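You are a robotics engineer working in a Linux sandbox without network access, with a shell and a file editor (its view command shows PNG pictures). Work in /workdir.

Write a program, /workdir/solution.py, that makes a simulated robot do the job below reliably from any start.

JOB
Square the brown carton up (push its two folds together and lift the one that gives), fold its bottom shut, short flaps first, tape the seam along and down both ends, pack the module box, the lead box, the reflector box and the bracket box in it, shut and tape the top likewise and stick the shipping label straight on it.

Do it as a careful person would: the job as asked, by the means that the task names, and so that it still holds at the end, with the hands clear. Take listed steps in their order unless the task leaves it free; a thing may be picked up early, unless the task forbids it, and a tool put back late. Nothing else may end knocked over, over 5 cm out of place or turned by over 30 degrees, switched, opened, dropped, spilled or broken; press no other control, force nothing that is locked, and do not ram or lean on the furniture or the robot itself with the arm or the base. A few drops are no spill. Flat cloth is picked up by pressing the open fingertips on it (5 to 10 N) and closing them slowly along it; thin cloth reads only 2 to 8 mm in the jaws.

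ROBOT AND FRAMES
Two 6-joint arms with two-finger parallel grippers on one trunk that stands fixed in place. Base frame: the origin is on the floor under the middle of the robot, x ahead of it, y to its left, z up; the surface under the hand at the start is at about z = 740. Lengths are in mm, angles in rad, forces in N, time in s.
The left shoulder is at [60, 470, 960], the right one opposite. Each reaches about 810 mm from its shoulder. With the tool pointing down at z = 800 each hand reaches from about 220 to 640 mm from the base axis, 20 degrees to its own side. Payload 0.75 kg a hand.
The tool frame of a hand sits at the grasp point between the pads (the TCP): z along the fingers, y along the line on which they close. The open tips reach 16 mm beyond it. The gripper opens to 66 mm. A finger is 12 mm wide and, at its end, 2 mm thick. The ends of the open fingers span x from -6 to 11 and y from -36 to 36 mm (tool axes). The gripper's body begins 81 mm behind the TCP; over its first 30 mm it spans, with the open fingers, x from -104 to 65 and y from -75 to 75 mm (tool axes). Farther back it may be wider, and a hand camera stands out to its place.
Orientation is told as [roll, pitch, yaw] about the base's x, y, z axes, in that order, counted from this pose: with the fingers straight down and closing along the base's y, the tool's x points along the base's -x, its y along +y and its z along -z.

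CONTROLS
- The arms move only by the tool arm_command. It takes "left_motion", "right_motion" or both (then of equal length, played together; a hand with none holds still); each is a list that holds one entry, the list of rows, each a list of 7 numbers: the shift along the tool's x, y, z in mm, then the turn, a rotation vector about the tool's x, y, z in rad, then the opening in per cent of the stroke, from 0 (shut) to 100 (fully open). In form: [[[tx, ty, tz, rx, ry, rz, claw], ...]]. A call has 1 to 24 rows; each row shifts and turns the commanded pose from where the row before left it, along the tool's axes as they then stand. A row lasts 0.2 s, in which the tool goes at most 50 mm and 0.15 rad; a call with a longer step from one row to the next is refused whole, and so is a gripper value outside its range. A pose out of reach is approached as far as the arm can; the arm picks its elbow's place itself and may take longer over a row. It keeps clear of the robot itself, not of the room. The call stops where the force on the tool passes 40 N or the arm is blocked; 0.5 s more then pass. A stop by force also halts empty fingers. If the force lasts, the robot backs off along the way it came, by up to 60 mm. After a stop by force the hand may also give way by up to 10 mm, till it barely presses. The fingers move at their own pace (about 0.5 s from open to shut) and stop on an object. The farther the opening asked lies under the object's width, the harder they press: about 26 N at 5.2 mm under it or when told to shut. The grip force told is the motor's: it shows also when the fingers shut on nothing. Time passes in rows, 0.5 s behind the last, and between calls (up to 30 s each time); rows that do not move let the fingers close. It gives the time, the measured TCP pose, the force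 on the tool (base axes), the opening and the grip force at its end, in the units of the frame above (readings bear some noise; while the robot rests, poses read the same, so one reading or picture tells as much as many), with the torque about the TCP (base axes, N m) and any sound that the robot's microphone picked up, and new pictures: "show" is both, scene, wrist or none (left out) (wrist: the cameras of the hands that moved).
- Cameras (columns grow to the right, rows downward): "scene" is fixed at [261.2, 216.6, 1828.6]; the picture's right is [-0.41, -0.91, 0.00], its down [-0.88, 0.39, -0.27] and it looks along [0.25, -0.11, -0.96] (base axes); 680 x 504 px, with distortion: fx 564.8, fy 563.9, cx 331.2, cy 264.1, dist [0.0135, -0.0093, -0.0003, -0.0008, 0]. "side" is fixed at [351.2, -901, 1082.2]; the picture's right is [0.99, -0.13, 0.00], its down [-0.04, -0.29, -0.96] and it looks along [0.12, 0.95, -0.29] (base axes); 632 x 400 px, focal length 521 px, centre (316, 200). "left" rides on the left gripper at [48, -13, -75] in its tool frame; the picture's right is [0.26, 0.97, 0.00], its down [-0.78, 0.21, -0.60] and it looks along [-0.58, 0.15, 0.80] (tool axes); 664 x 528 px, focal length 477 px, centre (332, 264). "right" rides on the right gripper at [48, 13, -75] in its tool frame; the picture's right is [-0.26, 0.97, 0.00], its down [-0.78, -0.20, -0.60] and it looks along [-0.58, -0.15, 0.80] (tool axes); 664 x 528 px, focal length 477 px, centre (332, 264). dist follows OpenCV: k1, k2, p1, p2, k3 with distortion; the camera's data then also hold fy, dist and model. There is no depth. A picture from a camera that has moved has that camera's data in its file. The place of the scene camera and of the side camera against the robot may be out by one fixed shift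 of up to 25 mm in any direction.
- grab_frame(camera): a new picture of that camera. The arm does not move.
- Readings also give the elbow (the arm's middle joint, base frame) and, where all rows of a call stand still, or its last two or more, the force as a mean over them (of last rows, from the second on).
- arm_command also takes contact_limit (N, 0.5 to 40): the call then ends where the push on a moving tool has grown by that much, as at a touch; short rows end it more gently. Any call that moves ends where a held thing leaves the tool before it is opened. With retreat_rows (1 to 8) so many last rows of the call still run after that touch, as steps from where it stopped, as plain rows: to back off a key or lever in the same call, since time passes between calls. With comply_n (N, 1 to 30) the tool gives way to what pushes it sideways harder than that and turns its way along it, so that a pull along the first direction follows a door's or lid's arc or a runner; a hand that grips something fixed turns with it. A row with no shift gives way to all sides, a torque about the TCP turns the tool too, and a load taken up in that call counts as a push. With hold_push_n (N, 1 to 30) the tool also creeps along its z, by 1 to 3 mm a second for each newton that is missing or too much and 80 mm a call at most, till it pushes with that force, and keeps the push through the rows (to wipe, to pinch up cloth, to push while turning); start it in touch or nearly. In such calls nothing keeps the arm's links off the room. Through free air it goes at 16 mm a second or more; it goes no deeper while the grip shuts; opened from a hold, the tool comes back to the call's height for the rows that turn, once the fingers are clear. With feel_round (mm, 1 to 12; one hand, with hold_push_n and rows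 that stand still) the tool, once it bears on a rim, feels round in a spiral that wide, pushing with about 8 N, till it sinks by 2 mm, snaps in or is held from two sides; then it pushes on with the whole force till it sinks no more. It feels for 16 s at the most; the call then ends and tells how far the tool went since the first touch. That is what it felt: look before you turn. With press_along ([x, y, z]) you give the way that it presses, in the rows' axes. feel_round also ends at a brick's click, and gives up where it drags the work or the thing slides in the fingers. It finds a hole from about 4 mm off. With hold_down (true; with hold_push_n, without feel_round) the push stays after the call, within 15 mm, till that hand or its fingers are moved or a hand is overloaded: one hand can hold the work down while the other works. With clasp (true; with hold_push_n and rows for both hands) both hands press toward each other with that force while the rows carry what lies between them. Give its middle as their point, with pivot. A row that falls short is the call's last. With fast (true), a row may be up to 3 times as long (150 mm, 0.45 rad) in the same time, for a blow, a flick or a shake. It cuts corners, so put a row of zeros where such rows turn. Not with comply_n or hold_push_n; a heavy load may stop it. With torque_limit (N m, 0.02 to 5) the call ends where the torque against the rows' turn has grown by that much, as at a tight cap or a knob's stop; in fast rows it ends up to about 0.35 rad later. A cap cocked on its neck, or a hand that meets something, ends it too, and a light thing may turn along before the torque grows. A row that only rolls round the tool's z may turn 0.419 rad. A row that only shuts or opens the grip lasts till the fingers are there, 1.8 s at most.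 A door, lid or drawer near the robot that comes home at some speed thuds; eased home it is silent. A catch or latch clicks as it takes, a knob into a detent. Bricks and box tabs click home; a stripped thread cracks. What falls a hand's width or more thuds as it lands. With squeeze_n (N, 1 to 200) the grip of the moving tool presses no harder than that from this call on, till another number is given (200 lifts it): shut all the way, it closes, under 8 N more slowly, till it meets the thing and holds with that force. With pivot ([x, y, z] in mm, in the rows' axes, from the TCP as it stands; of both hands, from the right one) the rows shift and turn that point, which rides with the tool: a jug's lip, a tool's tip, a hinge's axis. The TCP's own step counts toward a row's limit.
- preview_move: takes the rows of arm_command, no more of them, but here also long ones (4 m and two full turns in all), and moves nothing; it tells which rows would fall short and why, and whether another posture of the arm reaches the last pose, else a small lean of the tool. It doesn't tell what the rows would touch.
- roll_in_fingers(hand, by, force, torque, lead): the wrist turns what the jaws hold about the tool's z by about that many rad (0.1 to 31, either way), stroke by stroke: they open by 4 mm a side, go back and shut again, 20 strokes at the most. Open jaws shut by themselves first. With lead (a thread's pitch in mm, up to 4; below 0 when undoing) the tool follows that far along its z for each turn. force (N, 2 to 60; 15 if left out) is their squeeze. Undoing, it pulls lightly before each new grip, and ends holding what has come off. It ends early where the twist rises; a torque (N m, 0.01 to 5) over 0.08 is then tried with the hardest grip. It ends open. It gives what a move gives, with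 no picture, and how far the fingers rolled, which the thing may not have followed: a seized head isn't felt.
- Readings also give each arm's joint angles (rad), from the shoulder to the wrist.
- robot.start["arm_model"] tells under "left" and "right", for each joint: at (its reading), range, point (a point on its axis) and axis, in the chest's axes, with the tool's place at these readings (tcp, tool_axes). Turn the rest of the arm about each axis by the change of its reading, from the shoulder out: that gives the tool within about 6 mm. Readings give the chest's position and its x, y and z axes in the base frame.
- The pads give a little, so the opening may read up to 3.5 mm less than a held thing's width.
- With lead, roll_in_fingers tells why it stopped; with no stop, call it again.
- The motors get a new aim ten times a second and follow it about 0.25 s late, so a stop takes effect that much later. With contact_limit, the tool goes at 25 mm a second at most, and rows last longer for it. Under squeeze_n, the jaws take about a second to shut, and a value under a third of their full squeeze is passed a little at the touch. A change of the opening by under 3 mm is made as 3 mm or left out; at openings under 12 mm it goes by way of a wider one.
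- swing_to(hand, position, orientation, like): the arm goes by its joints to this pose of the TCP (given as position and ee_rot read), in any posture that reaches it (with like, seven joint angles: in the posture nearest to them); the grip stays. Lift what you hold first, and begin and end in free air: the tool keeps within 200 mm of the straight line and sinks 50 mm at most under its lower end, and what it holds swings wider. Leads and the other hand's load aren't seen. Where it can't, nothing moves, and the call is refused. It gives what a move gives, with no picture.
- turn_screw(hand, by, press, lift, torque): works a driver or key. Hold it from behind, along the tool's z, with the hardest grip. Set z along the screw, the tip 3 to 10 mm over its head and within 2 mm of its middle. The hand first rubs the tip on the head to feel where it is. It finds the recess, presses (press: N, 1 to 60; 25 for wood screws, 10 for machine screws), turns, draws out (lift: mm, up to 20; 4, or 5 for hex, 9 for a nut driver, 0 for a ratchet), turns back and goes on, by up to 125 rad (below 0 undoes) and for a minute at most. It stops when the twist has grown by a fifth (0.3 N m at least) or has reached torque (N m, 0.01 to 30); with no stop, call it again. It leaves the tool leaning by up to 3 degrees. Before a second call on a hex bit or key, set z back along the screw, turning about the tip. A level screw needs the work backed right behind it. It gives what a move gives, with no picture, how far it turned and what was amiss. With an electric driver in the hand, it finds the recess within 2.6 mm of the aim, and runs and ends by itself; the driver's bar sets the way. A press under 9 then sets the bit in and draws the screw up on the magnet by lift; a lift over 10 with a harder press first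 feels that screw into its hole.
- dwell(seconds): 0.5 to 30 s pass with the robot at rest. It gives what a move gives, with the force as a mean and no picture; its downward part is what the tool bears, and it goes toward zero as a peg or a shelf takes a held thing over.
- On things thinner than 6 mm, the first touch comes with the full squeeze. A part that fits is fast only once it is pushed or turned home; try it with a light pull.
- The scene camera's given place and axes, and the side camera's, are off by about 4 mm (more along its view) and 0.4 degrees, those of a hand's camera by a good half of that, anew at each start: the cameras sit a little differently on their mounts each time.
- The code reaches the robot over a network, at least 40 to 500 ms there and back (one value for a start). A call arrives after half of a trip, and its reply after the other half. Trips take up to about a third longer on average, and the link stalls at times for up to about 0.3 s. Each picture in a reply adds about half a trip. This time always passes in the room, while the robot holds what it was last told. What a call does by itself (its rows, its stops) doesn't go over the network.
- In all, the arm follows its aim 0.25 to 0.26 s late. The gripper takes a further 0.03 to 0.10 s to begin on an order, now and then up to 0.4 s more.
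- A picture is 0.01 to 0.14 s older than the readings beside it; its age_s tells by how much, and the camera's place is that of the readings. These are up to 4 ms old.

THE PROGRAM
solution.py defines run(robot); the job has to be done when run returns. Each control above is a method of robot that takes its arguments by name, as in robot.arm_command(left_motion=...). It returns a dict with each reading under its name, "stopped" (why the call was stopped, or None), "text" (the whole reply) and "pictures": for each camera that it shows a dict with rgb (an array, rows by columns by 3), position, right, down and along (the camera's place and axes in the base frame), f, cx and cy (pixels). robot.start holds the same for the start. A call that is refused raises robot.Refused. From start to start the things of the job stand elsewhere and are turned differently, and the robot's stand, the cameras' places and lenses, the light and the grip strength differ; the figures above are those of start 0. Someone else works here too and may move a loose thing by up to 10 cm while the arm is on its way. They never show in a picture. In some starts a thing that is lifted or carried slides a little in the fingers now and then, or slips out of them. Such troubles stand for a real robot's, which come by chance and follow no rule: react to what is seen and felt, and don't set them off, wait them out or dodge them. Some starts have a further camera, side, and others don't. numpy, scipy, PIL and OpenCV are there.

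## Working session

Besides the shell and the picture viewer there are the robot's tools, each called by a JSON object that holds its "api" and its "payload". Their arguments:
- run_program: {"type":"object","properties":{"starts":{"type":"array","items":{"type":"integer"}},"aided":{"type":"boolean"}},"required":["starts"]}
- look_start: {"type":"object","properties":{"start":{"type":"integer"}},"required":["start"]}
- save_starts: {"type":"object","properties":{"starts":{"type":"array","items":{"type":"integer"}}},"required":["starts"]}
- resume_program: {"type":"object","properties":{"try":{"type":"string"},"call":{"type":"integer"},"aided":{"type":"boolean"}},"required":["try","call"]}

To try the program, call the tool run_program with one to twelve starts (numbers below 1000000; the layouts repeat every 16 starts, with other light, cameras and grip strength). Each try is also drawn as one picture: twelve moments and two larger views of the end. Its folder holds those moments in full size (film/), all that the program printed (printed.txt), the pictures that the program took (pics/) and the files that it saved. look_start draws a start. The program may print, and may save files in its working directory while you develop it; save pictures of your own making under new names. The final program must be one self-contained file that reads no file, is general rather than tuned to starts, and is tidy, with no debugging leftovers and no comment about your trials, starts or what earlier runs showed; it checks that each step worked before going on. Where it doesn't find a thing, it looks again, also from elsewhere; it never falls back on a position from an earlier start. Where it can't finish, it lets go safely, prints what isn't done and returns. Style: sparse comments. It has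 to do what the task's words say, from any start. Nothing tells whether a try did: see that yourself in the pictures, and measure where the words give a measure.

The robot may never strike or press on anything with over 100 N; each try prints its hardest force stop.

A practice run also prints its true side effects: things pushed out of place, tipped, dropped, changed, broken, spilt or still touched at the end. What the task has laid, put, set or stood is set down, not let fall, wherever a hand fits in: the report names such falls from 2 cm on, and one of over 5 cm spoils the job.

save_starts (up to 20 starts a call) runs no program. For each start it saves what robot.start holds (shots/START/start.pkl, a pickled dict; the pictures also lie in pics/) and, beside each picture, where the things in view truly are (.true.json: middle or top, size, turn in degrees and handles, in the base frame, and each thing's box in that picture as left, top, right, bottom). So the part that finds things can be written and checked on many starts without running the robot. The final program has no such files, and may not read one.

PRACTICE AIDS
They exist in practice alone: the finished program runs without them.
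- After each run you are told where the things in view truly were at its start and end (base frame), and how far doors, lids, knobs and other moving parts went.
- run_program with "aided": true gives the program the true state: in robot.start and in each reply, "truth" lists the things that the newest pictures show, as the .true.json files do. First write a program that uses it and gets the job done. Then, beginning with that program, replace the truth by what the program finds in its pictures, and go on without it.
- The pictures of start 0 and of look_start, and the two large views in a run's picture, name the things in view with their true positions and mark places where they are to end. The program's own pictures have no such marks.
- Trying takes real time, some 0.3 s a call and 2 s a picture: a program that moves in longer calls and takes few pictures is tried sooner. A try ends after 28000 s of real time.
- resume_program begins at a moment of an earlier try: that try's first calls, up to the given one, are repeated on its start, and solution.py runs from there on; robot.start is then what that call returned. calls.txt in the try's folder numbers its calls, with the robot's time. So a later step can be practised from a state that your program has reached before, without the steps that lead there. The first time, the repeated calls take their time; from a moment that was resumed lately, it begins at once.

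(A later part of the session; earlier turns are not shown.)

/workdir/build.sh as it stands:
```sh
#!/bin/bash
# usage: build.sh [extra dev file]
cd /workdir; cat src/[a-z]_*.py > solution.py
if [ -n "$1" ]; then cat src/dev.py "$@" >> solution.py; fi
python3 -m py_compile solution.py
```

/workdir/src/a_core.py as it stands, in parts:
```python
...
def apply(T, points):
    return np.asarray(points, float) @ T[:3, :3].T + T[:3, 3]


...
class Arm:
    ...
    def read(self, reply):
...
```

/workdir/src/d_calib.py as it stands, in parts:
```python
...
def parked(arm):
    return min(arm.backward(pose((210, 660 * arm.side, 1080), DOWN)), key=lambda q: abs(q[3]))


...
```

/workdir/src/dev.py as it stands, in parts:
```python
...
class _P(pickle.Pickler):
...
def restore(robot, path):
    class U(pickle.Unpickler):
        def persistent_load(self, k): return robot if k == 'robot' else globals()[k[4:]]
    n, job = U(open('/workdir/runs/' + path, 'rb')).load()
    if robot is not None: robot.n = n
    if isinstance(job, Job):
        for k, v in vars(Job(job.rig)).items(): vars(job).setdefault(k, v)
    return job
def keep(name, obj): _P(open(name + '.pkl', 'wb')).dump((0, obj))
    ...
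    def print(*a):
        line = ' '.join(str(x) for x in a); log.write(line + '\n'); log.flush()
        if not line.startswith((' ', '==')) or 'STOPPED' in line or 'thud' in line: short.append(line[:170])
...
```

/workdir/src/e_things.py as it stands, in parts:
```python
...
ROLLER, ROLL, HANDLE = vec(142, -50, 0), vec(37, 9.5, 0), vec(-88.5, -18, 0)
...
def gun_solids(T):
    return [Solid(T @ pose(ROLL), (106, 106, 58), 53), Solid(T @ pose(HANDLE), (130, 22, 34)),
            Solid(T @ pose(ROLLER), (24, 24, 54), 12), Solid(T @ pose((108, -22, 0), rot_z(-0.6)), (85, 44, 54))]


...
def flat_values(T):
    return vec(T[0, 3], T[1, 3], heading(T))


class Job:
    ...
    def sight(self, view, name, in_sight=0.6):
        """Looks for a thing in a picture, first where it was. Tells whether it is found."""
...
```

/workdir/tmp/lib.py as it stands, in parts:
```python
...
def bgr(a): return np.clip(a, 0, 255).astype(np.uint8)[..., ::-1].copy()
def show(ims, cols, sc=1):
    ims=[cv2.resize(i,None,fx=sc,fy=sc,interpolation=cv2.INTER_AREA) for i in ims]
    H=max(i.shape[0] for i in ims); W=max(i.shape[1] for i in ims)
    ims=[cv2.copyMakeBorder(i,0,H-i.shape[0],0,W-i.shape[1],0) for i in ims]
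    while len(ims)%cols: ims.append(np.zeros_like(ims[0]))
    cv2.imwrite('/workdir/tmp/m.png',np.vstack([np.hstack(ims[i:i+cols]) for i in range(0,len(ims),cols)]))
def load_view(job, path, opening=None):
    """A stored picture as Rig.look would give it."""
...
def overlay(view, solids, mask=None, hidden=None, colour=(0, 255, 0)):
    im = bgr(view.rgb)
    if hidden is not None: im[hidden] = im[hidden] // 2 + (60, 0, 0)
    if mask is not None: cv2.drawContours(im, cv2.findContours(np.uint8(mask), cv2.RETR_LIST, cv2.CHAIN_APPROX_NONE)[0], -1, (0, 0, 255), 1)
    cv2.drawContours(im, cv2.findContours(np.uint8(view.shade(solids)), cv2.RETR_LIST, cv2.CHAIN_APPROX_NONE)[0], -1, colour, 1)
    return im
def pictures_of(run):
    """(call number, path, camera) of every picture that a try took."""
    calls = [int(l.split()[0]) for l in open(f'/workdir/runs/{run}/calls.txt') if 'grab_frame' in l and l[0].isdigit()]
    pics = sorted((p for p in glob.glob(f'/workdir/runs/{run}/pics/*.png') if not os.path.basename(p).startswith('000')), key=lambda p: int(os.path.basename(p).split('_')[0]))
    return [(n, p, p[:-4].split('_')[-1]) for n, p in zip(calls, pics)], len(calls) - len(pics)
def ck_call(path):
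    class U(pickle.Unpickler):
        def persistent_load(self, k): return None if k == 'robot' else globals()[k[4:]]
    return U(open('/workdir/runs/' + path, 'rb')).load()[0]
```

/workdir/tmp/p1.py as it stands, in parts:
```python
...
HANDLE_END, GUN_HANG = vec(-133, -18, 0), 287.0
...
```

{"api": "run_program", "payload": {"starts": [74,83,72,76,77,78], "aided": true}}

```text
start 74: the program ran to its end; ended at 813 s after 309 calls; force stops 0; side effects: none; picture: runs/119_start74/film.png
truly, at the start (base frame, mm): brown carton middle [440.0, -5.0, 742.0], turned -77.0 degrees; module box middle [536.0, 323.0, 758.0], turned 170.0 degrees; brown carton inside top [397.0, -15.0, 818.0], turned -77.0 degrees; lead box middle [294.0, 340.0, 755.0], turned 82.0 degrees; reflector box middle [410.0, 228.0, 751.0], turned -180.0 degrees; bracket box middle [412.0, -549.0, 756.0], turned 47.0 degrees; shipping label middle [583.0, 154.0, 815.0], turned -86.0 degrees; brown carton left wall middle [432.0, 30.0, 748.0], turned to 2.0 degrees (shut 90.0, open 0.0); brown carton left bottom flap middle [349.0, 11.0, 748.0], turned to 0.0 degrees (shut 90.0, open 0.0); brown carton left top flap middle [515.0, 49.0, 748.0], turned to 0.0 degrees (shut 90.0, open 0.0); brown carton front bottom flap middle [353.0, -24.0, 742.0], turned to 0.0 degrees (shut 90.0, open 0.0); label feeder middle [609.0, 156.0, 777.0], turned -86.0 degrees; brown carton front top flap middle [527.0, 15.0, 742.0], turned to 0.0 degrees (shut 90.0, open 0.0); brown carton back bottom flap middle [387.0, -171.0, 751.0], turned to 0.0 degrees (shut 90.0, open 0.0); brown carton right bottom flap middle [398.0, -204.0, 744.0], turned to -0.0 degrees (shut 90.0, open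 0.0); brown carton back wall middle [473.0, -151.0, 751.0], turned to 178.0 degrees (shut 90.0, open 0.0)
truly, at the end (base frame, mm): brown carton middle [343.0, -74.0, 866.0], turned -31.0 degrees; module box middle [536.0, 323.0, 758.0], turned 170.0 degrees; brown carton inside top [383.0, -8.0, 911.0], turned -31.0 degrees; lead box middle [294.0, 340.0, 755.0], turned 82.0 degrees; reflector box middle [410.0, 228.0, 751.0], turned -180.0 degrees; bracket box middle [412.0, -549.0, 756.0], turned 47.0 degrees; shipping label middle [583.0, 154.0, 815.0], turned -86.0 degrees; sensor housing middle [425.0, 800.0, 751.0], turned -80.0 degrees; sensor housing middle [365.0, 875.0, 751.0], turned -96.0 degrees
truly, parts that move: brown carton left wall turns from 90 (shut) to 0 (open) degrees: 2 at the start, 2 to 125.8 on the way, 89.1 at the end; brown carton left bottom flap turns from 90 (shut) to 0 (open) degrees: 0 at the start, 0 to 140.5 on the way, 87.8 at the end; brown carton left top flap turns from 90 (shut) to 0 (open) degrees: 0 at the start, -0.8 to 0 on the way, -0.6 at the end; brown carton front bottom flap turns from 90 (shut) to 0 (open) degrees: 0 at the start, -0.4 to 90.3 on the way, 53.2 at the end; brown carton front top flap turns from 90 (shut) to 0 (open) degrees: 0 at the start, 0 to 2.9 on the way, 0.1 at the end; brown carton back bottom flap turns from 90 (shut) to 0 (open) degrees: 0 at the start, -8.2 to 90.3 on the way, 53.2 at the end; brown carton right bottom flap turns from 90 (shut) to 0 (open) degrees: -0 at the start, -0 to 142.2 on the way, 87.8 at the end; brown carton back wall turns from 90 (shut) to 0 (open) degrees: 178 at the start, 54.2 to 178 on the way, 90.8 at the end
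DROP at 1 TCP [ 469.3 -458.9 1030.2]
   #277 arm_command: heard: thud
the held thing left the tool
GUN [([500.0, -514.0, 789.0], 135.0, 90)]
RECOVERED [ 471.3 -272.6   -0.9] 1.0 home [ 411.1 -388.    -3. ]

start 83: the program ran to its end; ended at 736 s after 283 calls; force stops 0; side effects: none; picture: runs/119_start83/film.png
truly, at the start (base frame, mm): brown carton middle [389.0, 115.0, 742.0], turned -110.0 degrees; module box middle [260.0, 458.0, 758.0], turned 68.0 degrees; brown carton inside top [347.0, 130.0, 818.0], turned -110.0 degrees; lead box middle [380.0, 381.0, 755.0], turned -32.0 degrees; reflector box middle [376.0, 489.0, 751.0], turned -90.0 degrees; bracket box middle [369.0, -329.0, 756.0], turned 10.0 degrees; shipping label middle [555.0, 377.0, 815.0], turned -107.0 degrees; brown carton back bottom flap middle [255.0, 4.0, 751.0], turned to 0.0 degrees (shut 90.0, open 0.0); brown carton back wall middle [339.0, -26.0, 751.0], turned to 178.0 degrees (shut 90.0, open 0.0); brown carton right bottom flap middle [247.0, -31.0, 744.0], turned to -0.0 degrees (shut 90.0, open 0.0); brown carton back top flap middle [423.0, -56.0, 751.0], turned to 0.0 degrees (shut 90.0, open 0.0); brown carton front bottom flap middle [306.0, 145.0, 742.0], turned to 0.0 degrees (shut 90.0, open 0.0); brown carton left bottom flap middle [321.0, 177.0, 748.0], turned to 0.0 degrees (shut 90.0, open 0.0); brown carton left wall middle [401.0, 148.0, 748.0], turned to 2.0 degrees (shut 90.0, open 0.0); brown carton front top flap middle [473.0, 85.0, 742.0], turned to 0.0 degrees (shut 90.0, open 0.0); brown carton left top flap middle [481.0, 119.0, 748.0], turned to 0.0 degrees (shut 90.0, open 0.0)
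truly, at the end (base frame, mm): brown carton middle [354.0, -46.0, 866.0], turned -38.0 degrees; module box middle [260.0, 458.0, 758.0], turned 68.0 degrees; brown carton inside top [402.0, 14.0, 911.0], turned -38.0 degrees; lead box middle [380.0, 381.0, 755.0], turned -32.0 degrees; reflector box middle [376.0, 489.0, 751.0], turned -90.0 degrees; bracket box middle [369.0, -329.0, 756.0], turned 10.0 degrees; shipping label middle [555.0, 377.0, 815.0], turned -107.0 degrees
truly, parts that move: brown carton back bottom flap turns from 90 (shut) to 0 (open) degrees: 0 at the start, -7.5 to 90.3 on the way, 53.2 at the end; brown carton back wall turns from 90 (shut) to 0 (open) degrees: 178 at the start, 48.8 to 178 on the way, 91.2 at the end; brown carton right bottom flap turns from 90 (shut) to 0 (open) degrees: -0 at the start, -0 to 139.5 on the way, 88.1 at the end; brown carton back top flap turns from 90 (shut) to 0 (open) degrees: 0 at the start, 0 to 2.7 on the way, 2.4 at the end; brown carton front bottom flap turns from 90 (shut) to 0 (open) degrees: 0 at the start, -1.3 to 90.3 on the way, 53.2 at the end; brown carton left bottom flap turns from 90 (shut) to 0 (open) degrees: 0 at the start, 0 to 140.7 on the way, 88.1 at the end; brown carton left wall turns from 90 (shut) to 0 (open) degrees: 2 at the start, 2 to 131.2 on the way, 88.8 at the end; brown carton front top flap turns from 90 (shut) to 0 (open) degrees: 0 at the start, 0 to 4.3 on the way, 1.1 at the end
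DROP at 1 TCP [ 465.9 -229.5 1030.7]
   #235 arm_command: heard: thud
the held thing left the tool
GUN []
topple gun: there is no room to lay the gun over
RECOVERED [ 498.6 -357.     1.1] 1.0 home [ 490.4 -172.6    4.2]

start 72: the program ran to its end; ended at 703 s after 276 calls; force stops 0; side effects: none; picture: runs/119_start72/film.png
truly, at the start (base frame, mm): brown carton middle [475.0, -45.0, 742.0], turned -90.0 degrees; module box middle [356.0, 291.0, 758.0], turned 65.0 degrees; brown carton inside top [430.0, -45.0, 818.0], turned -90.0 degrees; lead box middle [506.0, 115.0, 755.0], turned 91.0 degrees; reflector box middle [483.0, 235.0, 751.0], turned -49.0 degrees; bracket box middle [482.0, -531.0, 756.0], turned 168.0 degrees; shipping label middle [605.0, 170.0, 815.0], turned -90.0 degrees; brown carton back bottom flap middle [386.0, -195.0, 751.0], turned to 0.0 degrees (shut 90.0, open 0.0); brown carton left bottom flap middle [390.0, -10.0, 748.0], turned to 0.0 degrees (shut 90.0, open 0.0); brown carton front bottom flap middle [386.0, -45.0, 742.0], turned to 0.0 degrees (shut 90.0, open 0.0); brown carton right bottom flap middle [390.0, -230.0, 744.0], turned to -0.0 degrees (shut 90.0, open 0.0); brown carton left wall middle [475.0, -10.0, 748.0], turned to 2.0 degrees (shut 90.0, open 0.0); brown carton back wall middle [475.0, -195.0, 751.0], turned to 178.0 degrees (shut 90.0, open 0.0); brown carton right wall middle [475.0, -230.0, 744.0], turned to 2.0 degrees (shut 90.0, open 0.0); brown carton left top flap middle [560.0, -10.0, 748.0], turned to 0.0 degrees (shut 90.0, open 0.0); brown carton back top flap middle [564.0, -195.0, 751.0], turned to 0.0 degrees (shut 90.0, open 0.0)
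truly, at the end (base frame, mm): brown carton middle [344.0, -75.0, 866.0], turned -38.0 degrees; module box middle [356.0, 291.0, 758.0], turned 65.0 degrees; brown carton inside top [392.0, -14.0, 911.0], turned -38.0 degrees; lead box middle [506.0, 115.0, 755.0], turned 91.0 degrees; reflector box middle [483.0, 235.0, 751.0], turned -49.0 degrees; bracket box middle [482.0, -531.0, 756.0], turned 168.0 degrees; shipping label middle [605.0, 170.0, 815.0], turned -90.0 degrees
truly, parts that move: brown carton back bottom flap turns from 90 (shut) to 0 (open) degrees: 0 at the start, -7.4 to 90.3 on the way, 53.2 at the end; brown carton left bottom flap turns from 90 (shut) to 0 (open) degrees: 0 at the start, 0 to 140.7 on the way, 87.8 at the end; brown carton front bottom flap turns from 90 (shut) to 0 (open) degrees: 0 at the start, -1.2 to 90.3 on the way, 53.2 at the end; brown carton right bottom flap turns from 90 (shut) to 0 (open) degrees: -0 at the start, -0 to 140.7 on the way, 87.8 at the end; brown carton left wall turns from 90 (shut) to 0 (open) degrees: 2 at the start, 2 to 126.9 on the way, 89.1 at the end; brown carton back wall turns from 90 (shut) to 0 (open) degrees: 178 at the start, 53.1 to 178 on the way, 90.9 at the end; brown carton right wall turns from 90 (shut) to 0 (open) degrees: 2 at the start, 2 to 126.9 on the way, 89.1 at the end; brown carton left top flap turns from 90 (shut) to 0 (open) degrees: 0 at the start, -0.2 to 0 on the way, -0.2 at the end
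DROP at 2 TCP [ 584.6 -301.9 1067.2]
   #261 arm_command: heard: thud
the held thing left the tool
GUN []
topple gun: there is no room to lay the gun over
draw gun: the right hand finds no way to get there
topple gun: there is no room to lay the gun over
draw gun: the right hand finds no way to get there
NOT RECOVERED the tape gun cannot be got back ['recover_gun:2336']

start 76: the program ran to its end; ended at 678 s after 254 calls; force stops 0; side effects: none; picture: runs/119_start76/film.png
truly, at the start (base frame, mm): brown carton middle [428.0, 97.0, 742.0], turned -71.0 degrees; module box middle [378.0, 320.0, 758.0], turned -80.0 degrees; brown carton inside top [386.0, 83.0, 818.0], turned -71.0 degrees; lead box middle [484.0, 361.0, 755.0], turned -14.0 degrees; reflector box middle [497.0, 474.0, 751.0], turned 7.0 degrees; bracket box middle [534.0, -449.0, 756.0], turned -41.0 degrees; shipping label middle [637.0, 298.0, 815.0], turned -79.0 degrees; brown carton back bottom flap middle [394.0, -74.0, 751.0], turned to 0.0 degrees (shut 90.0, open 0.0); brown carton right bottom flap middle [409.0, -105.0, 744.0], turned to -0.0 degrees (shut 90.0, open 0.0); brown carton front bottom flap middle [345.0, 68.0, 742.0], turned to 0.0 degrees (shut 90.0, open 0.0); brown carton back wall middle [478.0, -44.0, 751.0], turned to 178.0 degrees (shut 90.0, open 0.0); brown carton left bottom flap middle [337.0, 102.0, 748.0], turned to 0.0 degrees (shut 90.0, open 0.0); brown carton right wall middle [490.0, -77.0, 744.0], turned to 2.0 degrees (shut 90.0, open 0.0); brown carton left wall middle [417.0, 130.0, 748.0], turned to 2.0 degrees (shut 90.0, open 0.0); brown carton back top flap middle [562.0, -15.0, 751.0], turned to 0.0 degrees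 (shut 90.0, open 0.0); brown carton right top flap middle [570.0, -49.0, 744.0], turned to -0.0 degrees (shut 90.0, open 0.0)
truly, at the end (base frame, mm): brown carton middle [340.0, -72.0, 866.0], turned -37.0 degrees; module box middle [378.0, 320.0, 758.0], turned -80.0 degrees; brown carton inside top [387.0, -11.0, 911.0], turned -37.0 degrees; lead box middle [484.0, 361.0, 755.0], turned -14.0 degrees; reflector box middle [497.0, 474.0, 751.0], turned 7.0 degrees; bracket box middle [534.0, -449.0, 756.0], turned -41.0 degrees; shipping label middle [637.0, 298.0, 815.0], turned -79.0 degrees
truly, parts that move: brown carton back bottom flap turns from 90 (shut) to 0 (open) degrees: 0 at the start, -7.5 to 90.3 on the way, 53.1 at the end; brown carton right bottom flap turns from 90 (shut) to 0 (open) degrees: -0 at the start, -0 to 141.2 on the way, 88.3 at the end; brown carton front bottom flap turns from 90 (shut) to 0 (open) degrees: 0 at the start, -0.2 to 90.3 on the way, 53.1 at the end; brown carton back wall turns from 90 (shut) to 0 (open) degrees: 178 at the start, 54.9 to 178 on the way, 91.6 at the end; brown carton left bottom flap turns from 90 (shut) to 0 (open) degrees: 0 at the start, 0 to 141.5 on the way, 88.3 at the end; brown carton right wall turns from 90 (shut) to 0 (open) degrees: 2 at the start, 2 to 125.1 on the way, 88.4 at the end; brown carton left wall turns from 90 (shut) to 0 (open) degrees: 2 at the start, 2 to 125.1 on the way, 88.4 at the end; brown carton back top flap turns from 90 (shut) to 0 (open) degrees: 0 at the start, -0.3 to 2.4 on the way, 0.6 at the end
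DROP at 2 TCP [ 565.8 -141.4 1121.3]
   #239 arm_command: heard: thud
the held thing left the tool
GUN []
topple gun: there is no room to lay the gun over
draw gun: the gun's way is barred
topple gun: there is no room to lay the gun over
draw gun: the gun's way is barred
NOT RECOVERED the tape gun cannot be got back ['recover_gun:2336']

start 77: the program ran to its end; ended at 706 s after 256 calls; force stops 0; side effects: none; picture: runs/119_start77/film.png
truly, at the start (base frame, mm): brown carton middle [425.0, 55.0, 742.0], turned -90.0 degrees; module box middle [305.0, 272.0, 758.0], turned -105.0 degrees; brown carton inside top [380.0, 55.0, 818.0], turned -90.0 degrees; lead box middle [445.0, 244.0, 755.0], turned 174.0 degrees; reflector box middle [401.0, 463.0, 751.0], turned 10.0 degrees; bracket box middle [419.0, -461.0, 756.0], turned 79.0 degrees; shipping label middle [555.0, 270.0, 815.0], turned -90.0 degrees; brown carton back bottom flap middle [336.0, -95.0, 751.0], turned to 0.0 degrees (shut 90.0, open 0.0); brown carton front bottom flap middle [336.0, 55.0, 742.0], turned to 0.0 degrees (shut 90.0, open 0.0); brown carton left bottom flap middle [340.0, 90.0, 748.0], turned to 0.0 degrees (shut 90.0, open 0.0); brown carton back wall middle [425.0, -95.0, 751.0], turned to 178.0 degrees (shut 90.0, open 0.0); brown carton left wall middle [425.0, 90.0, 748.0], turned to 2.0 degrees (shut 90.0, open 0.0); label feeder middle [581.0, 270.0, 777.0], turned -90.0 degrees; brown carton back top flap middle [514.0, -95.0, 751.0], turned to 0.0 degrees (shut 90.0, open 0.0); brown carton front top flap middle [514.0, 55.0, 742.0], turned to 0.0 degrees (shut 90.0, open 0.0); brown carton left top flap middle [510.0, 90.0, 748.0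], turned to 0.0 degrees (shut 90.0, open 0.0)
truly, at the end (base frame, mm): brown carton middle [352.0, -73.0, 866.0], turned -37.0 degrees; module box middle [305.0, 272.0, 758.0], turned -105.0 degrees; brown carton inside top [398.0, -12.0, 911.0], turned -37.0 degrees; lead box middle [445.0, 244.0, 755.0], turned 174.0 degrees; reflector box middle [401.0, 463.0, 751.0], turned 10.0 degrees; bracket box middle [419.0, -461.0, 756.0], turned 79.0 degrees; shipping label middle [555.0, 270.0, 815.0], turned -90.0 degrees
truly, parts that move: brown carton back bottom flap turns from 90 (shut) to 0 (open) degrees: 0 at the start, -6.9 to 90.3 on the way, 53.3 at the end; brown carton front bottom flap turns from 90 (shut) to 0 (open) degrees: 0 at the start, -1.8 to 90.3 on the way, 53.3 at the end; brown carton left bottom flap turns from 90 (shut) to 0 (open) degrees: 0 at the start, 0 to 139.1 on the way, 89.3 at the end; brown carton back wall turns from 90 (shut) to 0 (open) degrees: 178 at the start, 56.6 to 178 on the way, 92.6 at the end; brown carton left wall turns from 90 (shut) to 0 (open) degrees: 2 at the start, 2 to 123.4 on the way, 87.4 at the end; brown carton back top flap turns from 90 (shut) to 0 (open) degrees: 0 at the start, -0.4 to 1.8 on the way, 1.3 at the end; brown carton front top flap turns from 90 (shut) to 0 (open) degrees: 0 at the start, -0.2 to 1.9 on the way, 0.6 at the end; brown carton left top flap turns from 90 (shut) to 0 (open) degrees: 0 at the start, 0 to 0 on the way, -0 at the end
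DROP at 2 TCP [ 556.2 -260.2 1063.7]
   #241 arm_command: heard: thud
the held thing left the tool
GUN []
topple gun: there is no room to lay the gun over
draw gun: the right hand finds no way to get there
topple gun: there is no room to lay the gun over
draw gun: the right hand finds no way to get there
NOT RECOVERED the tape gun cannot be got back ['recover_gun:2336']

start 78: the program ran to its end; ended at 816 s after 289 calls; force stops 0; side effects: none; picture: runs/119_start78/film.png
truly, at the start (base frame, mm): brown carton middle [439.0, 115.0, 742.0], turned -90.0 degrees; module box middle [376.0, 404.0, 758.0], turned -98.0 degrees; brown carton inside top [395.0, 115.0, 818.0], turned -90.0 degrees; lead box middle [511.0, 316.0, 755.0], turned -26.0 degrees; reflector box middle [514.0, 432.0, 751.0], turned 161.0 degrees; bracket box middle [437.0, -406.0, 756.0], turned -1.0 degrees; shipping label middle [636.0, 352.0, 815.0], turned -113.0 degrees; brown carton back bottom flap middle [351.0, -35.0, 751.0], turned to 0.0 degrees (shut 90.0, open 0.0); brown carton front bottom flap middle [350.0, 114.0, 742.0], turned to 0.0 degrees (shut 90.0, open 0.0); brown carton back wall middle [440.0, -35.0, 751.0], turned to 178.0 degrees (shut 90.0, open 0.0); brown carton left bottom flap middle [354.0, 150.0, 748.0], turned to 0.0 degrees (shut 90.0, open 0.0); brown carton left wall middle [439.0, 150.0, 748.0], turned to 2.0 degrees (shut 90.0, open 0.0); brown carton back top flap middle [529.0, -35.0, 751.0], turned to 0.0 degrees (shut 90.0, open 0.0); brown carton front top flap middle [528.0, 115.0, 742.0], turned to 0.0 degrees (shut 90.0, open 0.0); brown carton left top flap middle [524.0, 150.0, 748.0], turned to 0.0 degrees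 (shut 90.0, open 0.0); red tape gun middle [520.0, -262.0, 769.0], turned 1.0 degrees
truly, at the end (base frame, mm): brown carton middle [330.0, -60.0, 866.0], turned -39.0 degrees; module box middle [376.0, 404.0, 758.0], turned -98.0 degrees; brown carton inside top [378.0, 0.0, 911.0], turned -39.0 degrees; lead box middle [511.0, 316.0, 755.0], turned -26.0 degrees; reflector box middle [514.0, 432.0, 751.0], turned 161.0 degrees; bracket box middle [437.0, -406.0, 756.0], turned -1.0 degrees; shipping label middle [636.0, 352.0, 815.0], turned -113.0 degrees
truly, parts that move: brown carton back bottom flap turns from 90 (shut) to 0 (open) degrees: 0 at the start, -7.7 to 90.3 on the way, 52.7 at the end; brown carton front bottom flap turns from 90 (shut) to 0 (open) degrees: 0 at the start, -1.5 to 90.3 on the way, 52.7 at the end; brown carton back wall turns from 90 (shut) to 0 (open) degrees: 178 at the start, 55.6 to 178 on the way, 90.8 at the end; brown carton left bottom flap turns from 90 (shut) to 0 (open) degrees: 0 at the start, 0 to 139.7 on the way, 87.7 at the end; brown carton left wall turns from 90 (shut) to 0 (open) degrees: 2 at the start, 2 to 124.4 on the way, 89.2 at the end; brown carton back top flap turns from 90 (shut) to 0 (open) degrees: 0 at the start, -0.2 to 2 on the way, 1.3 at the end; brown carton front top flap turns from 90 (shut) to 0 (open) degrees: 0 at the start, 0 to 3.1 on the way, 1.1 at the end; brown carton left top flap turns from 90 (shut) to 0 (open) degrees: 0 at the start, -1 to 0 on the way, -0.6 at the end
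DROP at 2 TCP [ 570.2 -138.8 1121.9]
   #239 arm_command: heard: thud
the held thing left the tool
GUN []
slide home: the gun lies another way up
relay gun: the gun's way is barred
slide home: the gun lies another way up
RECOVERED [ 516.2 -268.9   -0.4] 1.0 home [ 519.4 -260.3    1.1]
```

```bash
cd /workdir && cat > tmp/t3.py <<'EOF'
exec(open('/workdir/tmp/lib.py').read())
ims=[]
for s in (72,76,77,74,83,78):
    run=f'119_start{s}'
    job=restore(None,f'{run}/ck_06_dropped.pkl')
    n=ck_call(f'{run}/ck_06_dropped.pkl')
    pics=[p for c,p,cam in pictures_of(run)[0] if cam=='scene' and c>=n]
    for a in job.rig.arms: a.aim=parked(a); a.q=a.aim
    v=load_view(job,pics[0])
    job.places.pop('tape gun',None)
    ok=job.sight(v,'tape gun'); T=job.places.get('tape gun')
    print(run,ok,T is not None and (flat_values(T)*(1,1,57.3),T[2,2].round(2),'end',apply(T,HANDLE_END),'roll',apply(T,ROLL),'nose',apply(T,ROLLER)),'board',flat_values(job.board))
    ims.append(overlay(v,gun_solids(T)) if ok else bgr(v.rgb))
    if ok: keep(f'/workdir/tmp/gun_{run}',job)
show(ims,3,0.75)
EOF
python3 tmp/t3.py; grep -v "^ " runs/119_start7[48]/log.txt | tail -30 | cut -c1-200
```

```text
119_start72 True (array([ 708. , -407.9,  144.8]), np.float64(0.0), 'end', array([ 814.7, -483.2,  757.6]), 'roll', array([ 677. , -386. ,  792.9]), 'nose', array([ 614.3, -341.7,  886.1])) board [ 768.  -145.3    0. ]
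119_start76 True (array([ 686.3, -193.6,  150.3]), np.float64(0.0), 'end', array([ 799.7, -258.3,  757.6]), 'roll', array([ 653.3, -174.8,  792.9]), 'nose', array([ 586.7, -136.8,  886.1])) board [762.9 -14.3   0. ]
119_start77 True (array([ 693.5, -338.2,  147. ]), np.float64(0.0), 'end', array([ 803.1, -409.3,  757.6]), 'roll', array([ 661.7, -317.6,  792.9]), 'nose', array([ 597.3, -275.8,  886.1])) board [712.8 -49.8  -0. ]
119_start74 True (array([ 499.1, -508.2,  131.4]), np.float64(0.0), 'end', array([ 585.5, -606.2,  757.6]), 'roll', array([ 474. , -479.7,  792.9]), 'nose', array([ 423.3, -422.2,  886.1])) board [ 670.  -220.1    0.1]
119_start83 True (array([ 536.5, -270.7,  156.2]), np.float64(0.0), 'end', array([ 656. , -323.4,  757.6]), 'roll', array([ 501.8, -255.3,  792.9]), 'nose', array([ 431.7, -224.3,  886.1])) board [665.9  52.2  -0. ]
119_start78 True (array([ 597.1, -298.8, -169.9]), np.float64(-1.0), 'end', array([ 731.2, -293.2,  766. ]), 'roll', array([ 559.1, -295.9,  766. ]), 'nose', array([ 466.1, -372.8,  766. ])) board [715.9 -68.8   0.1]
runs/119_start74/log.txt:== ck_00_calibrate: call 55 t 78 cpu 4
runs/119_start74/log.txt:== ck_01_take_stock: call 57 t 78 cpu 5
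runs/119_start74/log.txt:== ck_02_open_flat: call 132 t 211 cpu 18
runs/119_start74/log.txt:== ck_03_stand_up: call 148 t 237 cpu 19
runs/119_start74/log.txt:== ck_04_make_square: call 196 t 316 cpu 21
runs/119_start74/log.txt:== ck_05_fold_short_flaps: call 217 t 529 cpu 22
runs/119_start74/log.txt:== ck_06_fold_long_flaps: call 259 t 726 cpu 31
runs/119_start74/log.txt:DROP at 1 TCP [ 469.3 -458.9 1030.2]
runs/119_start74/log.txt:the held thing left the tool
runs/119_start74/log.txt:GUN [([500.0, -514.0, 789.0], 135.0, 90)]
runs/119_start74/log.txt:== ck_06_dropped: call 284 t 767 cpu 31
runs/119_start74/log.txt:RECOVERED [ 471.3 -272.6   -0.9] 1.0 home [ 411.1 -388.    -3. ]
runs/119_start78/log.txt:== ck_00_calibrate: call 55 t 83 cpu 4
runs/119_start78/log.txt:== ck_01_take_stock: call 57 t 83 cpu 5
runs/119_start78/log.txt:== ck_02_open_flat: call 116 t 188 cpu 7
runs/119_start78/log.txt:== ck_03_stand_up: call 133 t 220 cpu 8
runs/119_start78/log.txt:== ck_04_make_square: call 155 t 262 cpu 11
runs/119_start78/log.txt:== ck_05_fold_short_flaps: call 175 t 479 cpu 14
runs/119_start78/log.txt:== ck_06_fold_long_flaps: call 217 t 680 cpu 19
runs/119_start78/log.txt:DROP at 2 TCP [ 570.2 -138.8 1121.9]
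runs/119_start78/log.txt:the held thing left the tool
runs/119_start78/log.txt:GUN []
runs/119_start78/log.txt:== ck_06_dropped: call 245 t 727 cpu 20
runs/119_start78/log.txt:slide home: the gun lies another way up
runs/119_start78/log.txt:relay gun: the gun's way is barred
runs/119_start78/log.txt:slide home: the gun lies another way up
runs/119_start78/log.txt:RECOVERED [ 516.2 -268.9   -0.4] 1.0 home [ 519.4 -260.3    1.1]
```

View /workdir/tmp/m.png

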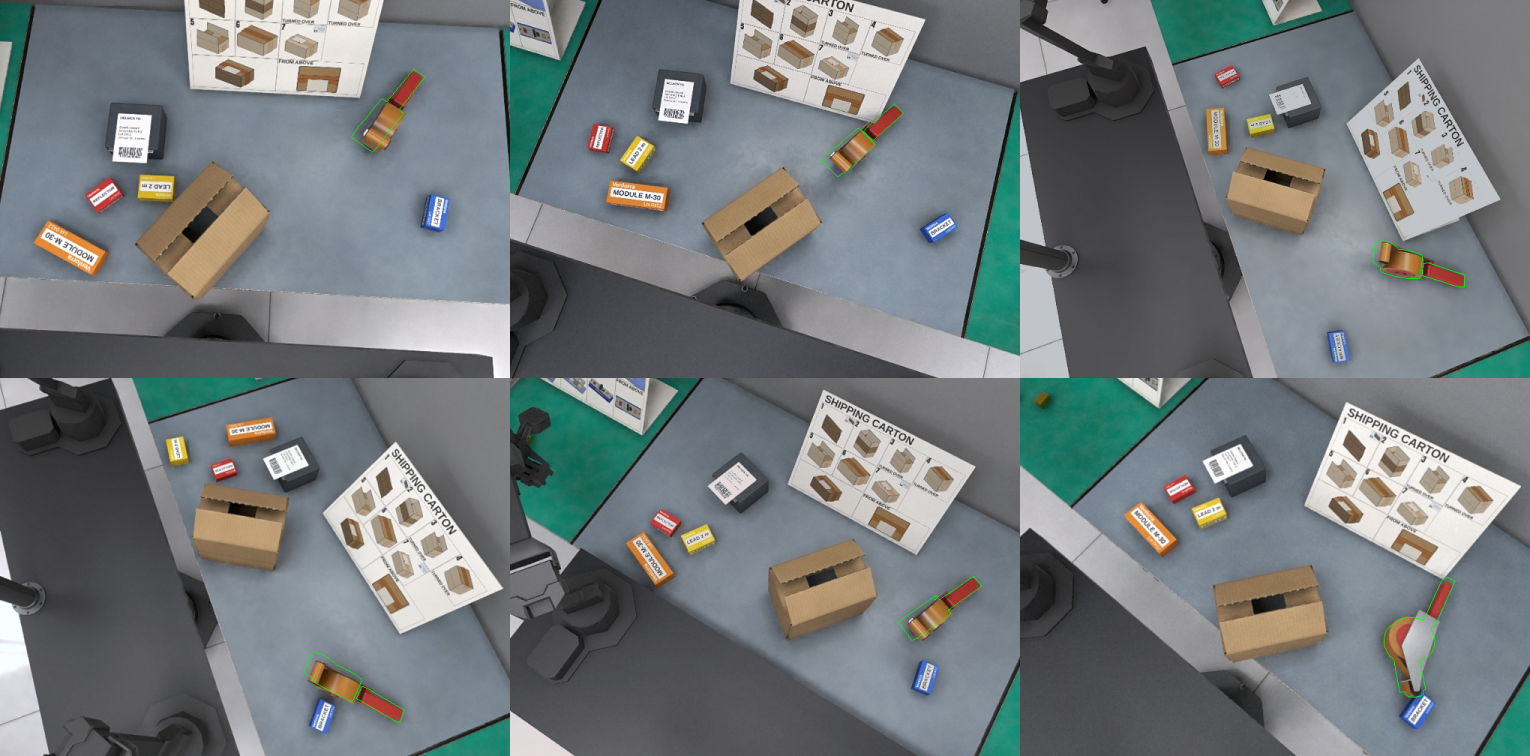

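```bash
cd /workdir && rm -rf old/src_2355 && cp -r src old/src_2355 && ./build.sh tmp/full.py && cat tmp/full.py
```

```text
def run(robot): quiet_run(robot, tries=3)
```

{"api": "run_program", "payload": {"starts": [96,97,98,99,100,101,102,103,104,105,106,107], "aided": true}}

```text
start 96: the program ran to its end; ended at 2125 s after 802 calls; force stops 0; side effects: none; picture: runs/120_start96/film.png
truly, at the start (base frame, mm): brown carton middle [414.0, 85.0, 742.0], turned -65.0 degrees; module box middle [348.0, 312.0, 758.0], turned -66.0 degrees; brown carton inside top [374.0, 66.0, 818.0], turned -65.0 degrees; lead box middle [496.0, 306.0, 755.0], turned 88.0 degrees; reflector box middle [594.0, 490.0, 751.0], turned -179.0 degrees; bracket box middle [415.0, -430.0, 756.0], turned 11.0 degrees; shipping label middle [661.0, 228.0, 815.0], turned -91.0 degrees; brown carton back bottom flap middle [398.0, -89.0, 751.0], turned to 0.0 degrees (shut 90.0, open 0.0); brown carton front bottom flap middle [334.0, 47.0, 742.0], turned to 0.0 degrees (shut 90.0, open 0.0); brown carton right bottom flap middle [416.0, -119.0, 744.0], turned to -0.0 degrees (shut 90.0, open 0.0); brown carton back wall middle [478.0, -51.0, 751.0], turned to 178.0 degrees (shut 90.0, open 0.0); brown carton left bottom flap middle [322.0, 80.0, 748.0], turned to 0.0 degrees (shut 90.0, open 0.0); brown carton left wall middle [399.0, 116.0, 748.0], turned to 2.0 degrees (shut 90.0, open 0.0); brown carton back top flap middle [558.0, -13.0, 751.0], turned to 0.0 degrees (shut 90.0, open 0.0); brown carton front top flap middle [494.0, 123.0, 742.0], turned to 0.0 degrees (shut 90.0, open 0.0); brown carton left top flap middle [476.0, 153.0, 748.0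], turned to 0.0 degrees (shut 90.0, open 0.0)
truly, at the end (base frame, mm): brown carton middle [365.0, -63.0, 792.0], turned 141.0 degrees; module box middle [445.0, 29.0, 765.0], turned -39.0 degrees; brown carton inside top [413.0, -4.0, 748.0], turned 141.0 degrees; lead box middle [391.0, -30.0, 758.0], turned 50.0 degrees; reflector box middle [395.0, -25.0, 784.0], turned -129.0 degrees; bracket box middle [392.0, -29.0, 811.0], turned -129.0 degrees; shipping label middle [429.0, 18.0, 845.0], turned -130.0 degrees
truly, parts that move: brown carton back bottom flap turns from 90 (shut) to 0 (open) degrees: 0 at the start, -6.2 to 90.3 on the way, 90 at the end; brown carton front bottom flap turns from 90 (shut) to 0 (open) degrees: 0 at the start, -1.6 to 90.3 on the way, 90 at the end; brown carton right bottom flap turns from 90 (shut) to 0 (open) degrees: -0 at the start, -0 to 138.5 on the way, 89.7 at the end; brown carton back wall turns from 90 (shut) to 0 (open) degrees: 178 at the start, 56.4 to 178 on the way, 90 at the end; brown carton left bottom flap turns from 90 (shut) to 0 (open) degrees: 0 at the start, 0 to 142.5 on the way, 89.7 at the end; brown carton left wall turns from 90 (shut) to 0 (open) degrees: 2 at the start, 2 to 123.6 on the way, 90 at the end; brown carton back top flap turns from 90 (shut) to 0 (open) degrees: 0 at the start, -98.7 to 90.3 on the way, 90.3 at the end; brown carton front top flap turns from 90 (shut) to 0 (open) degrees: 0 at the start, -99.5 to 90.3 on the way, 90.1 at the end

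start 97: the program ran to its end; ended at 1762 s after 774 calls; force stops 0; side effects: none; picture: runs/120_start97/film.png
truly, at the start (base frame, mm): brown carton middle [475.0, 155.0, 742.0], turned -90.0 degrees; module box middle [365.0, 415.0, 758.0], turned -88.0 degrees; brown carton inside top [430.0, 155.0, 818.0], turned -90.0 degrees; lead box middle [509.0, 433.0, 755.0], turned -116.0 degrees; reflector box middle [497.0, 560.0, 751.0], turned -174.0 degrees; bracket box middle [362.0, -408.0, 756.0], turned 43.0 degrees; shipping label middle [605.0, 370.0, 815.0], turned -90.0 degrees; brown carton left bottom flap middle [390.0, 190.0, 748.0], turned to 0.0 degrees (shut 90.0, open 0.0); brown carton left wall middle [475.0, 190.0, 748.0], turned to 2.0 degrees (shut 90.0, open 0.0); brown carton front bottom flap middle [386.0, 155.0, 742.0], turned to 0.0 degrees (shut 90.0, open 0.0); label feeder middle [631.0, 370.0, 777.0], turned -90.0 degrees; brown carton left top flap middle [560.0, 190.0, 748.0], turned to 0.0 degrees (shut 90.0, open 0.0); brown carton front top flap middle [564.0, 155.0, 742.0], turned to 0.0 degrees (shut 90.0, open 0.0); red tape gun middle [504.0, -210.0, 769.0], turned 0.0 degrees
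truly, at the end (base frame, mm): brown carton middle [348.0, -67.0, 792.0], turned 140.0 degrees; module box middle [427.0, 27.0, 765.0], turned -39.0 degrees; brown carton inside top [398.0, -8.0, 748.0], turned 140.0 degrees; lead box middle [375.0, -34.0, 758.0], turned -130.0 degrees; reflector box middle [376.0, -30.0, 784.0], turned -130.0 degrees; bracket box middle [374.0, -31.0, 811.0], turned -129.0 degrees; shipping label middle [416.0, 13.0, 845.0], turned -131.0 degrees
truly, parts that move: brown carton left bottom flap turns from 90 (shut) to 0 (open) degrees: 0 at the start, 0 to 142.9 on the way, 89.7 at the end; brown carton left wall turns from 90 (shut) to 0 (open) degrees: 2 at the start, 2 to 125.5 on the way, 90 at the end; brown carton front bottom flap turns from 90 (shut) to 0 (open) degrees: 0 at the start, -0.2 to 90.3 on the way, 90 at the end; brown carton left top flap turns from 90 (shut) to 0 (open) degrees: 0 at the start, 0 to 136.5 on the way, 89.9 at the end; brown carton front top flap turns from 90 (shut) to 0 (open) degrees: 0 at the start, -99.5 to 90.3 on the way, 90.1 at the end; brown carton back top flap turns from 90 (shut) to 0 (open) degrees: 0 at the start, -100 to 90.3 on the way, 90.3 at the end; brown carton back wall turns from 90 (shut) to 0 (open) degrees: 178 at the start, 54.5 to 178 on the way, 90 at the end; brown carton back bottom flap turns from 90 (shut) to 0 (open) degrees: 0 at the start, -5.7 to 90.3 on the way, 90 at the end
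   #131 arm_command: stopped in row 3 (right hand): the held thing left the tool; the commanded pose is now the measured one | STOPPED stopped in row 3 (right hand): the

start 98: the program ran to its end; ended at 1821 s after 803 calls; force stops 0; side effects: none; picture: runs/120_start98/film.png
truly, at the start (base frame, mm): module box middle [380.0, 539.0, 758.0], turned 88.0 degrees; brown carton inside top [391.0, 141.0, 818.0], turned -108.0 degrees; lead box middle [351.0, 355.0, 755.0], turned -70.0 degrees; reflector box middle [652.0, 462.0, 751.0], turned 18.0 degrees; bracket box middle [300.0, -324.0, 756.0], turned 22.0 degrees; shipping label middle [594.0, 327.0, 815.0], turned -119.0 degrees; brown carton back wall middle [388.0, -15.0, 751.0], turned to 178.0 degrees (shut 90.0, open 0.0); brown carton back bottom flap middle [304.0, 12.0, 751.0], turned to 0.0 degrees (shut 90.0, open 0.0); brown carton right wall middle [378.0, -49.0, 744.0], turned to 2.0 degrees (shut 90.0, open 0.0); brown carton right bottom flap middle [297.0, -23.0, 744.0], turned to -0.0 degrees (shut 90.0, open 0.0); brown carton back top flap middle [473.0, -42.0, 751.0], turned to 0.0 degrees (shut 90.0, open 0.0); brown carton right top flap middle [459.0, -74.0, 744.0], turned to -0.0 degrees (shut 90.0, open 0.0); brown carton front bottom flap middle [349.0, 155.0, 742.0], turned to 0.0 degrees (shut 90.0, open 0.0); brown carton left wall middle [445.0, 161.0, 748.0], turned to 2.0 degrees (shut 90.0, open 0.0); brown carton left bottom flap middle [364.0, 187.0, 748.0], turned to 0.0 degrees (shut 90.0, open 0.0); brown carton front top flap middle [519.0, 101.0, 742.0], turned to 0.0 degrees (shut 90.0, open 0.0)
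truly, at the end (base frame, mm): brown carton middle [349.0, -68.0, 792.0], turned 141.0 degrees; module box middle [424.0, 29.0, 765.0], turned 141.0 degrees; brown carton inside top [397.0, -8.0, 748.0], turned 141.0 degrees; lead box middle [376.0, -33.0, 758.0], turned -129.0 degrees; bracket box middle [378.0, -30.0, 811.0], turned -130.0 degrees; shipping label middle [416.0, 15.0, 845.0], turned -129.0 degrees
truly, parts that move: brown carton back wall turns from 90 (shut) to 0 (open) degrees: 178 at the start, 53.3 to 178 on the way, 90.1 at the end; brown carton back bottom flap turns from 90 (shut) to 0 (open) degrees: 0 at the start, -7.6 to 90.3 on the way, 90 at the end; brown carton right wall turns from 90 (shut) to 0 (open) degrees: 2 at the start, 2 to 126.7 on the way, 89.9 at the end; brown carton right bottom flap turns from 90 (shut) to 0 (open) degrees: -0 at the start, -0 to 139.7 on the way, 89.7 at the end; brown carton back top flap turns from 90 (shut) to 0 (open) degrees: 0 at the start, -99 to 90.3 on the way, 90.3 at the end; brown carton right top flap turns from 90 (shut) to 0 (open) degrees: -0 at the start, -0 to 136.4 on the way, 90 at the end; brown carton front bottom flap turns from 90 (shut) to 0 (open) degrees: 0 at the start, -0.3 to 90.3 on the way, 90 at the end; brown carton left wall turns from 90 (shut) to 0 (open) degrees: 2 at the start, 2 to 126.7 on the way, 89.9 at the end

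start 99: the program ran to its end; ended at 633 s after 411 calls; force stops 1, the hardest at 40 N; side effects: none; picture: runs/120_start99/film.png
truly, at the start (base frame, mm): brown carton middle [389.0, 115.0, 742.0], turned -110.0 degrees; module box middle [260.0, 458.0, 758.0], turned 68.0 degrees; brown carton inside top [347.0, 130.0, 818.0], turned -110.0 degrees; lead box middle [380.0, 381.0, 755.0], turned -32.0 degrees; reflector box middle [375.0, 489.0, 751.0], turned -90.0 degrees; bracket box middle [369.0, -328.0, 756.0], turned 10.0 degrees; shipping label middle [555.0, 377.0, 815.0], turned -107.0 degrees; brown carton back bottom flap middle [255.0, 4.0, 751.0], turned to 0.0 degrees (shut 90.0, open 0.0); brown carton back wall middle [339.0, -26.0, 751.0], turned to 178.0 degrees (shut 90.0, open 0.0); brown carton back top flap middle [423.0, -56.0, 751.0], turned to 0.0 degrees (shut 90.0, open 0.0); brown carton front bottom flap middle [306.0, 145.0, 742.0], turned to 0.0 degrees (shut 90.0, open 0.0); brown carton left bottom flap middle [321.0, 177.0, 748.0], turned to 0.0 degrees (shut 90.0, open 0.0); brown carton left wall middle [401.0, 148.0, 748.0], turned to 2.0 degrees (shut 90.0, open 0.0); brown carton front top flap middle [473.0, 85.0, 742.0], turned to 0.0 degrees (shut 90.0, open 0.0); brown carton left top flap middle [481.0, 120.0, 748.0], turned to 0.0 degrees (shut 90.0, open 0.0); red tape gun middle [491.0, -173.0, 769.0], turned 4.0 degrees
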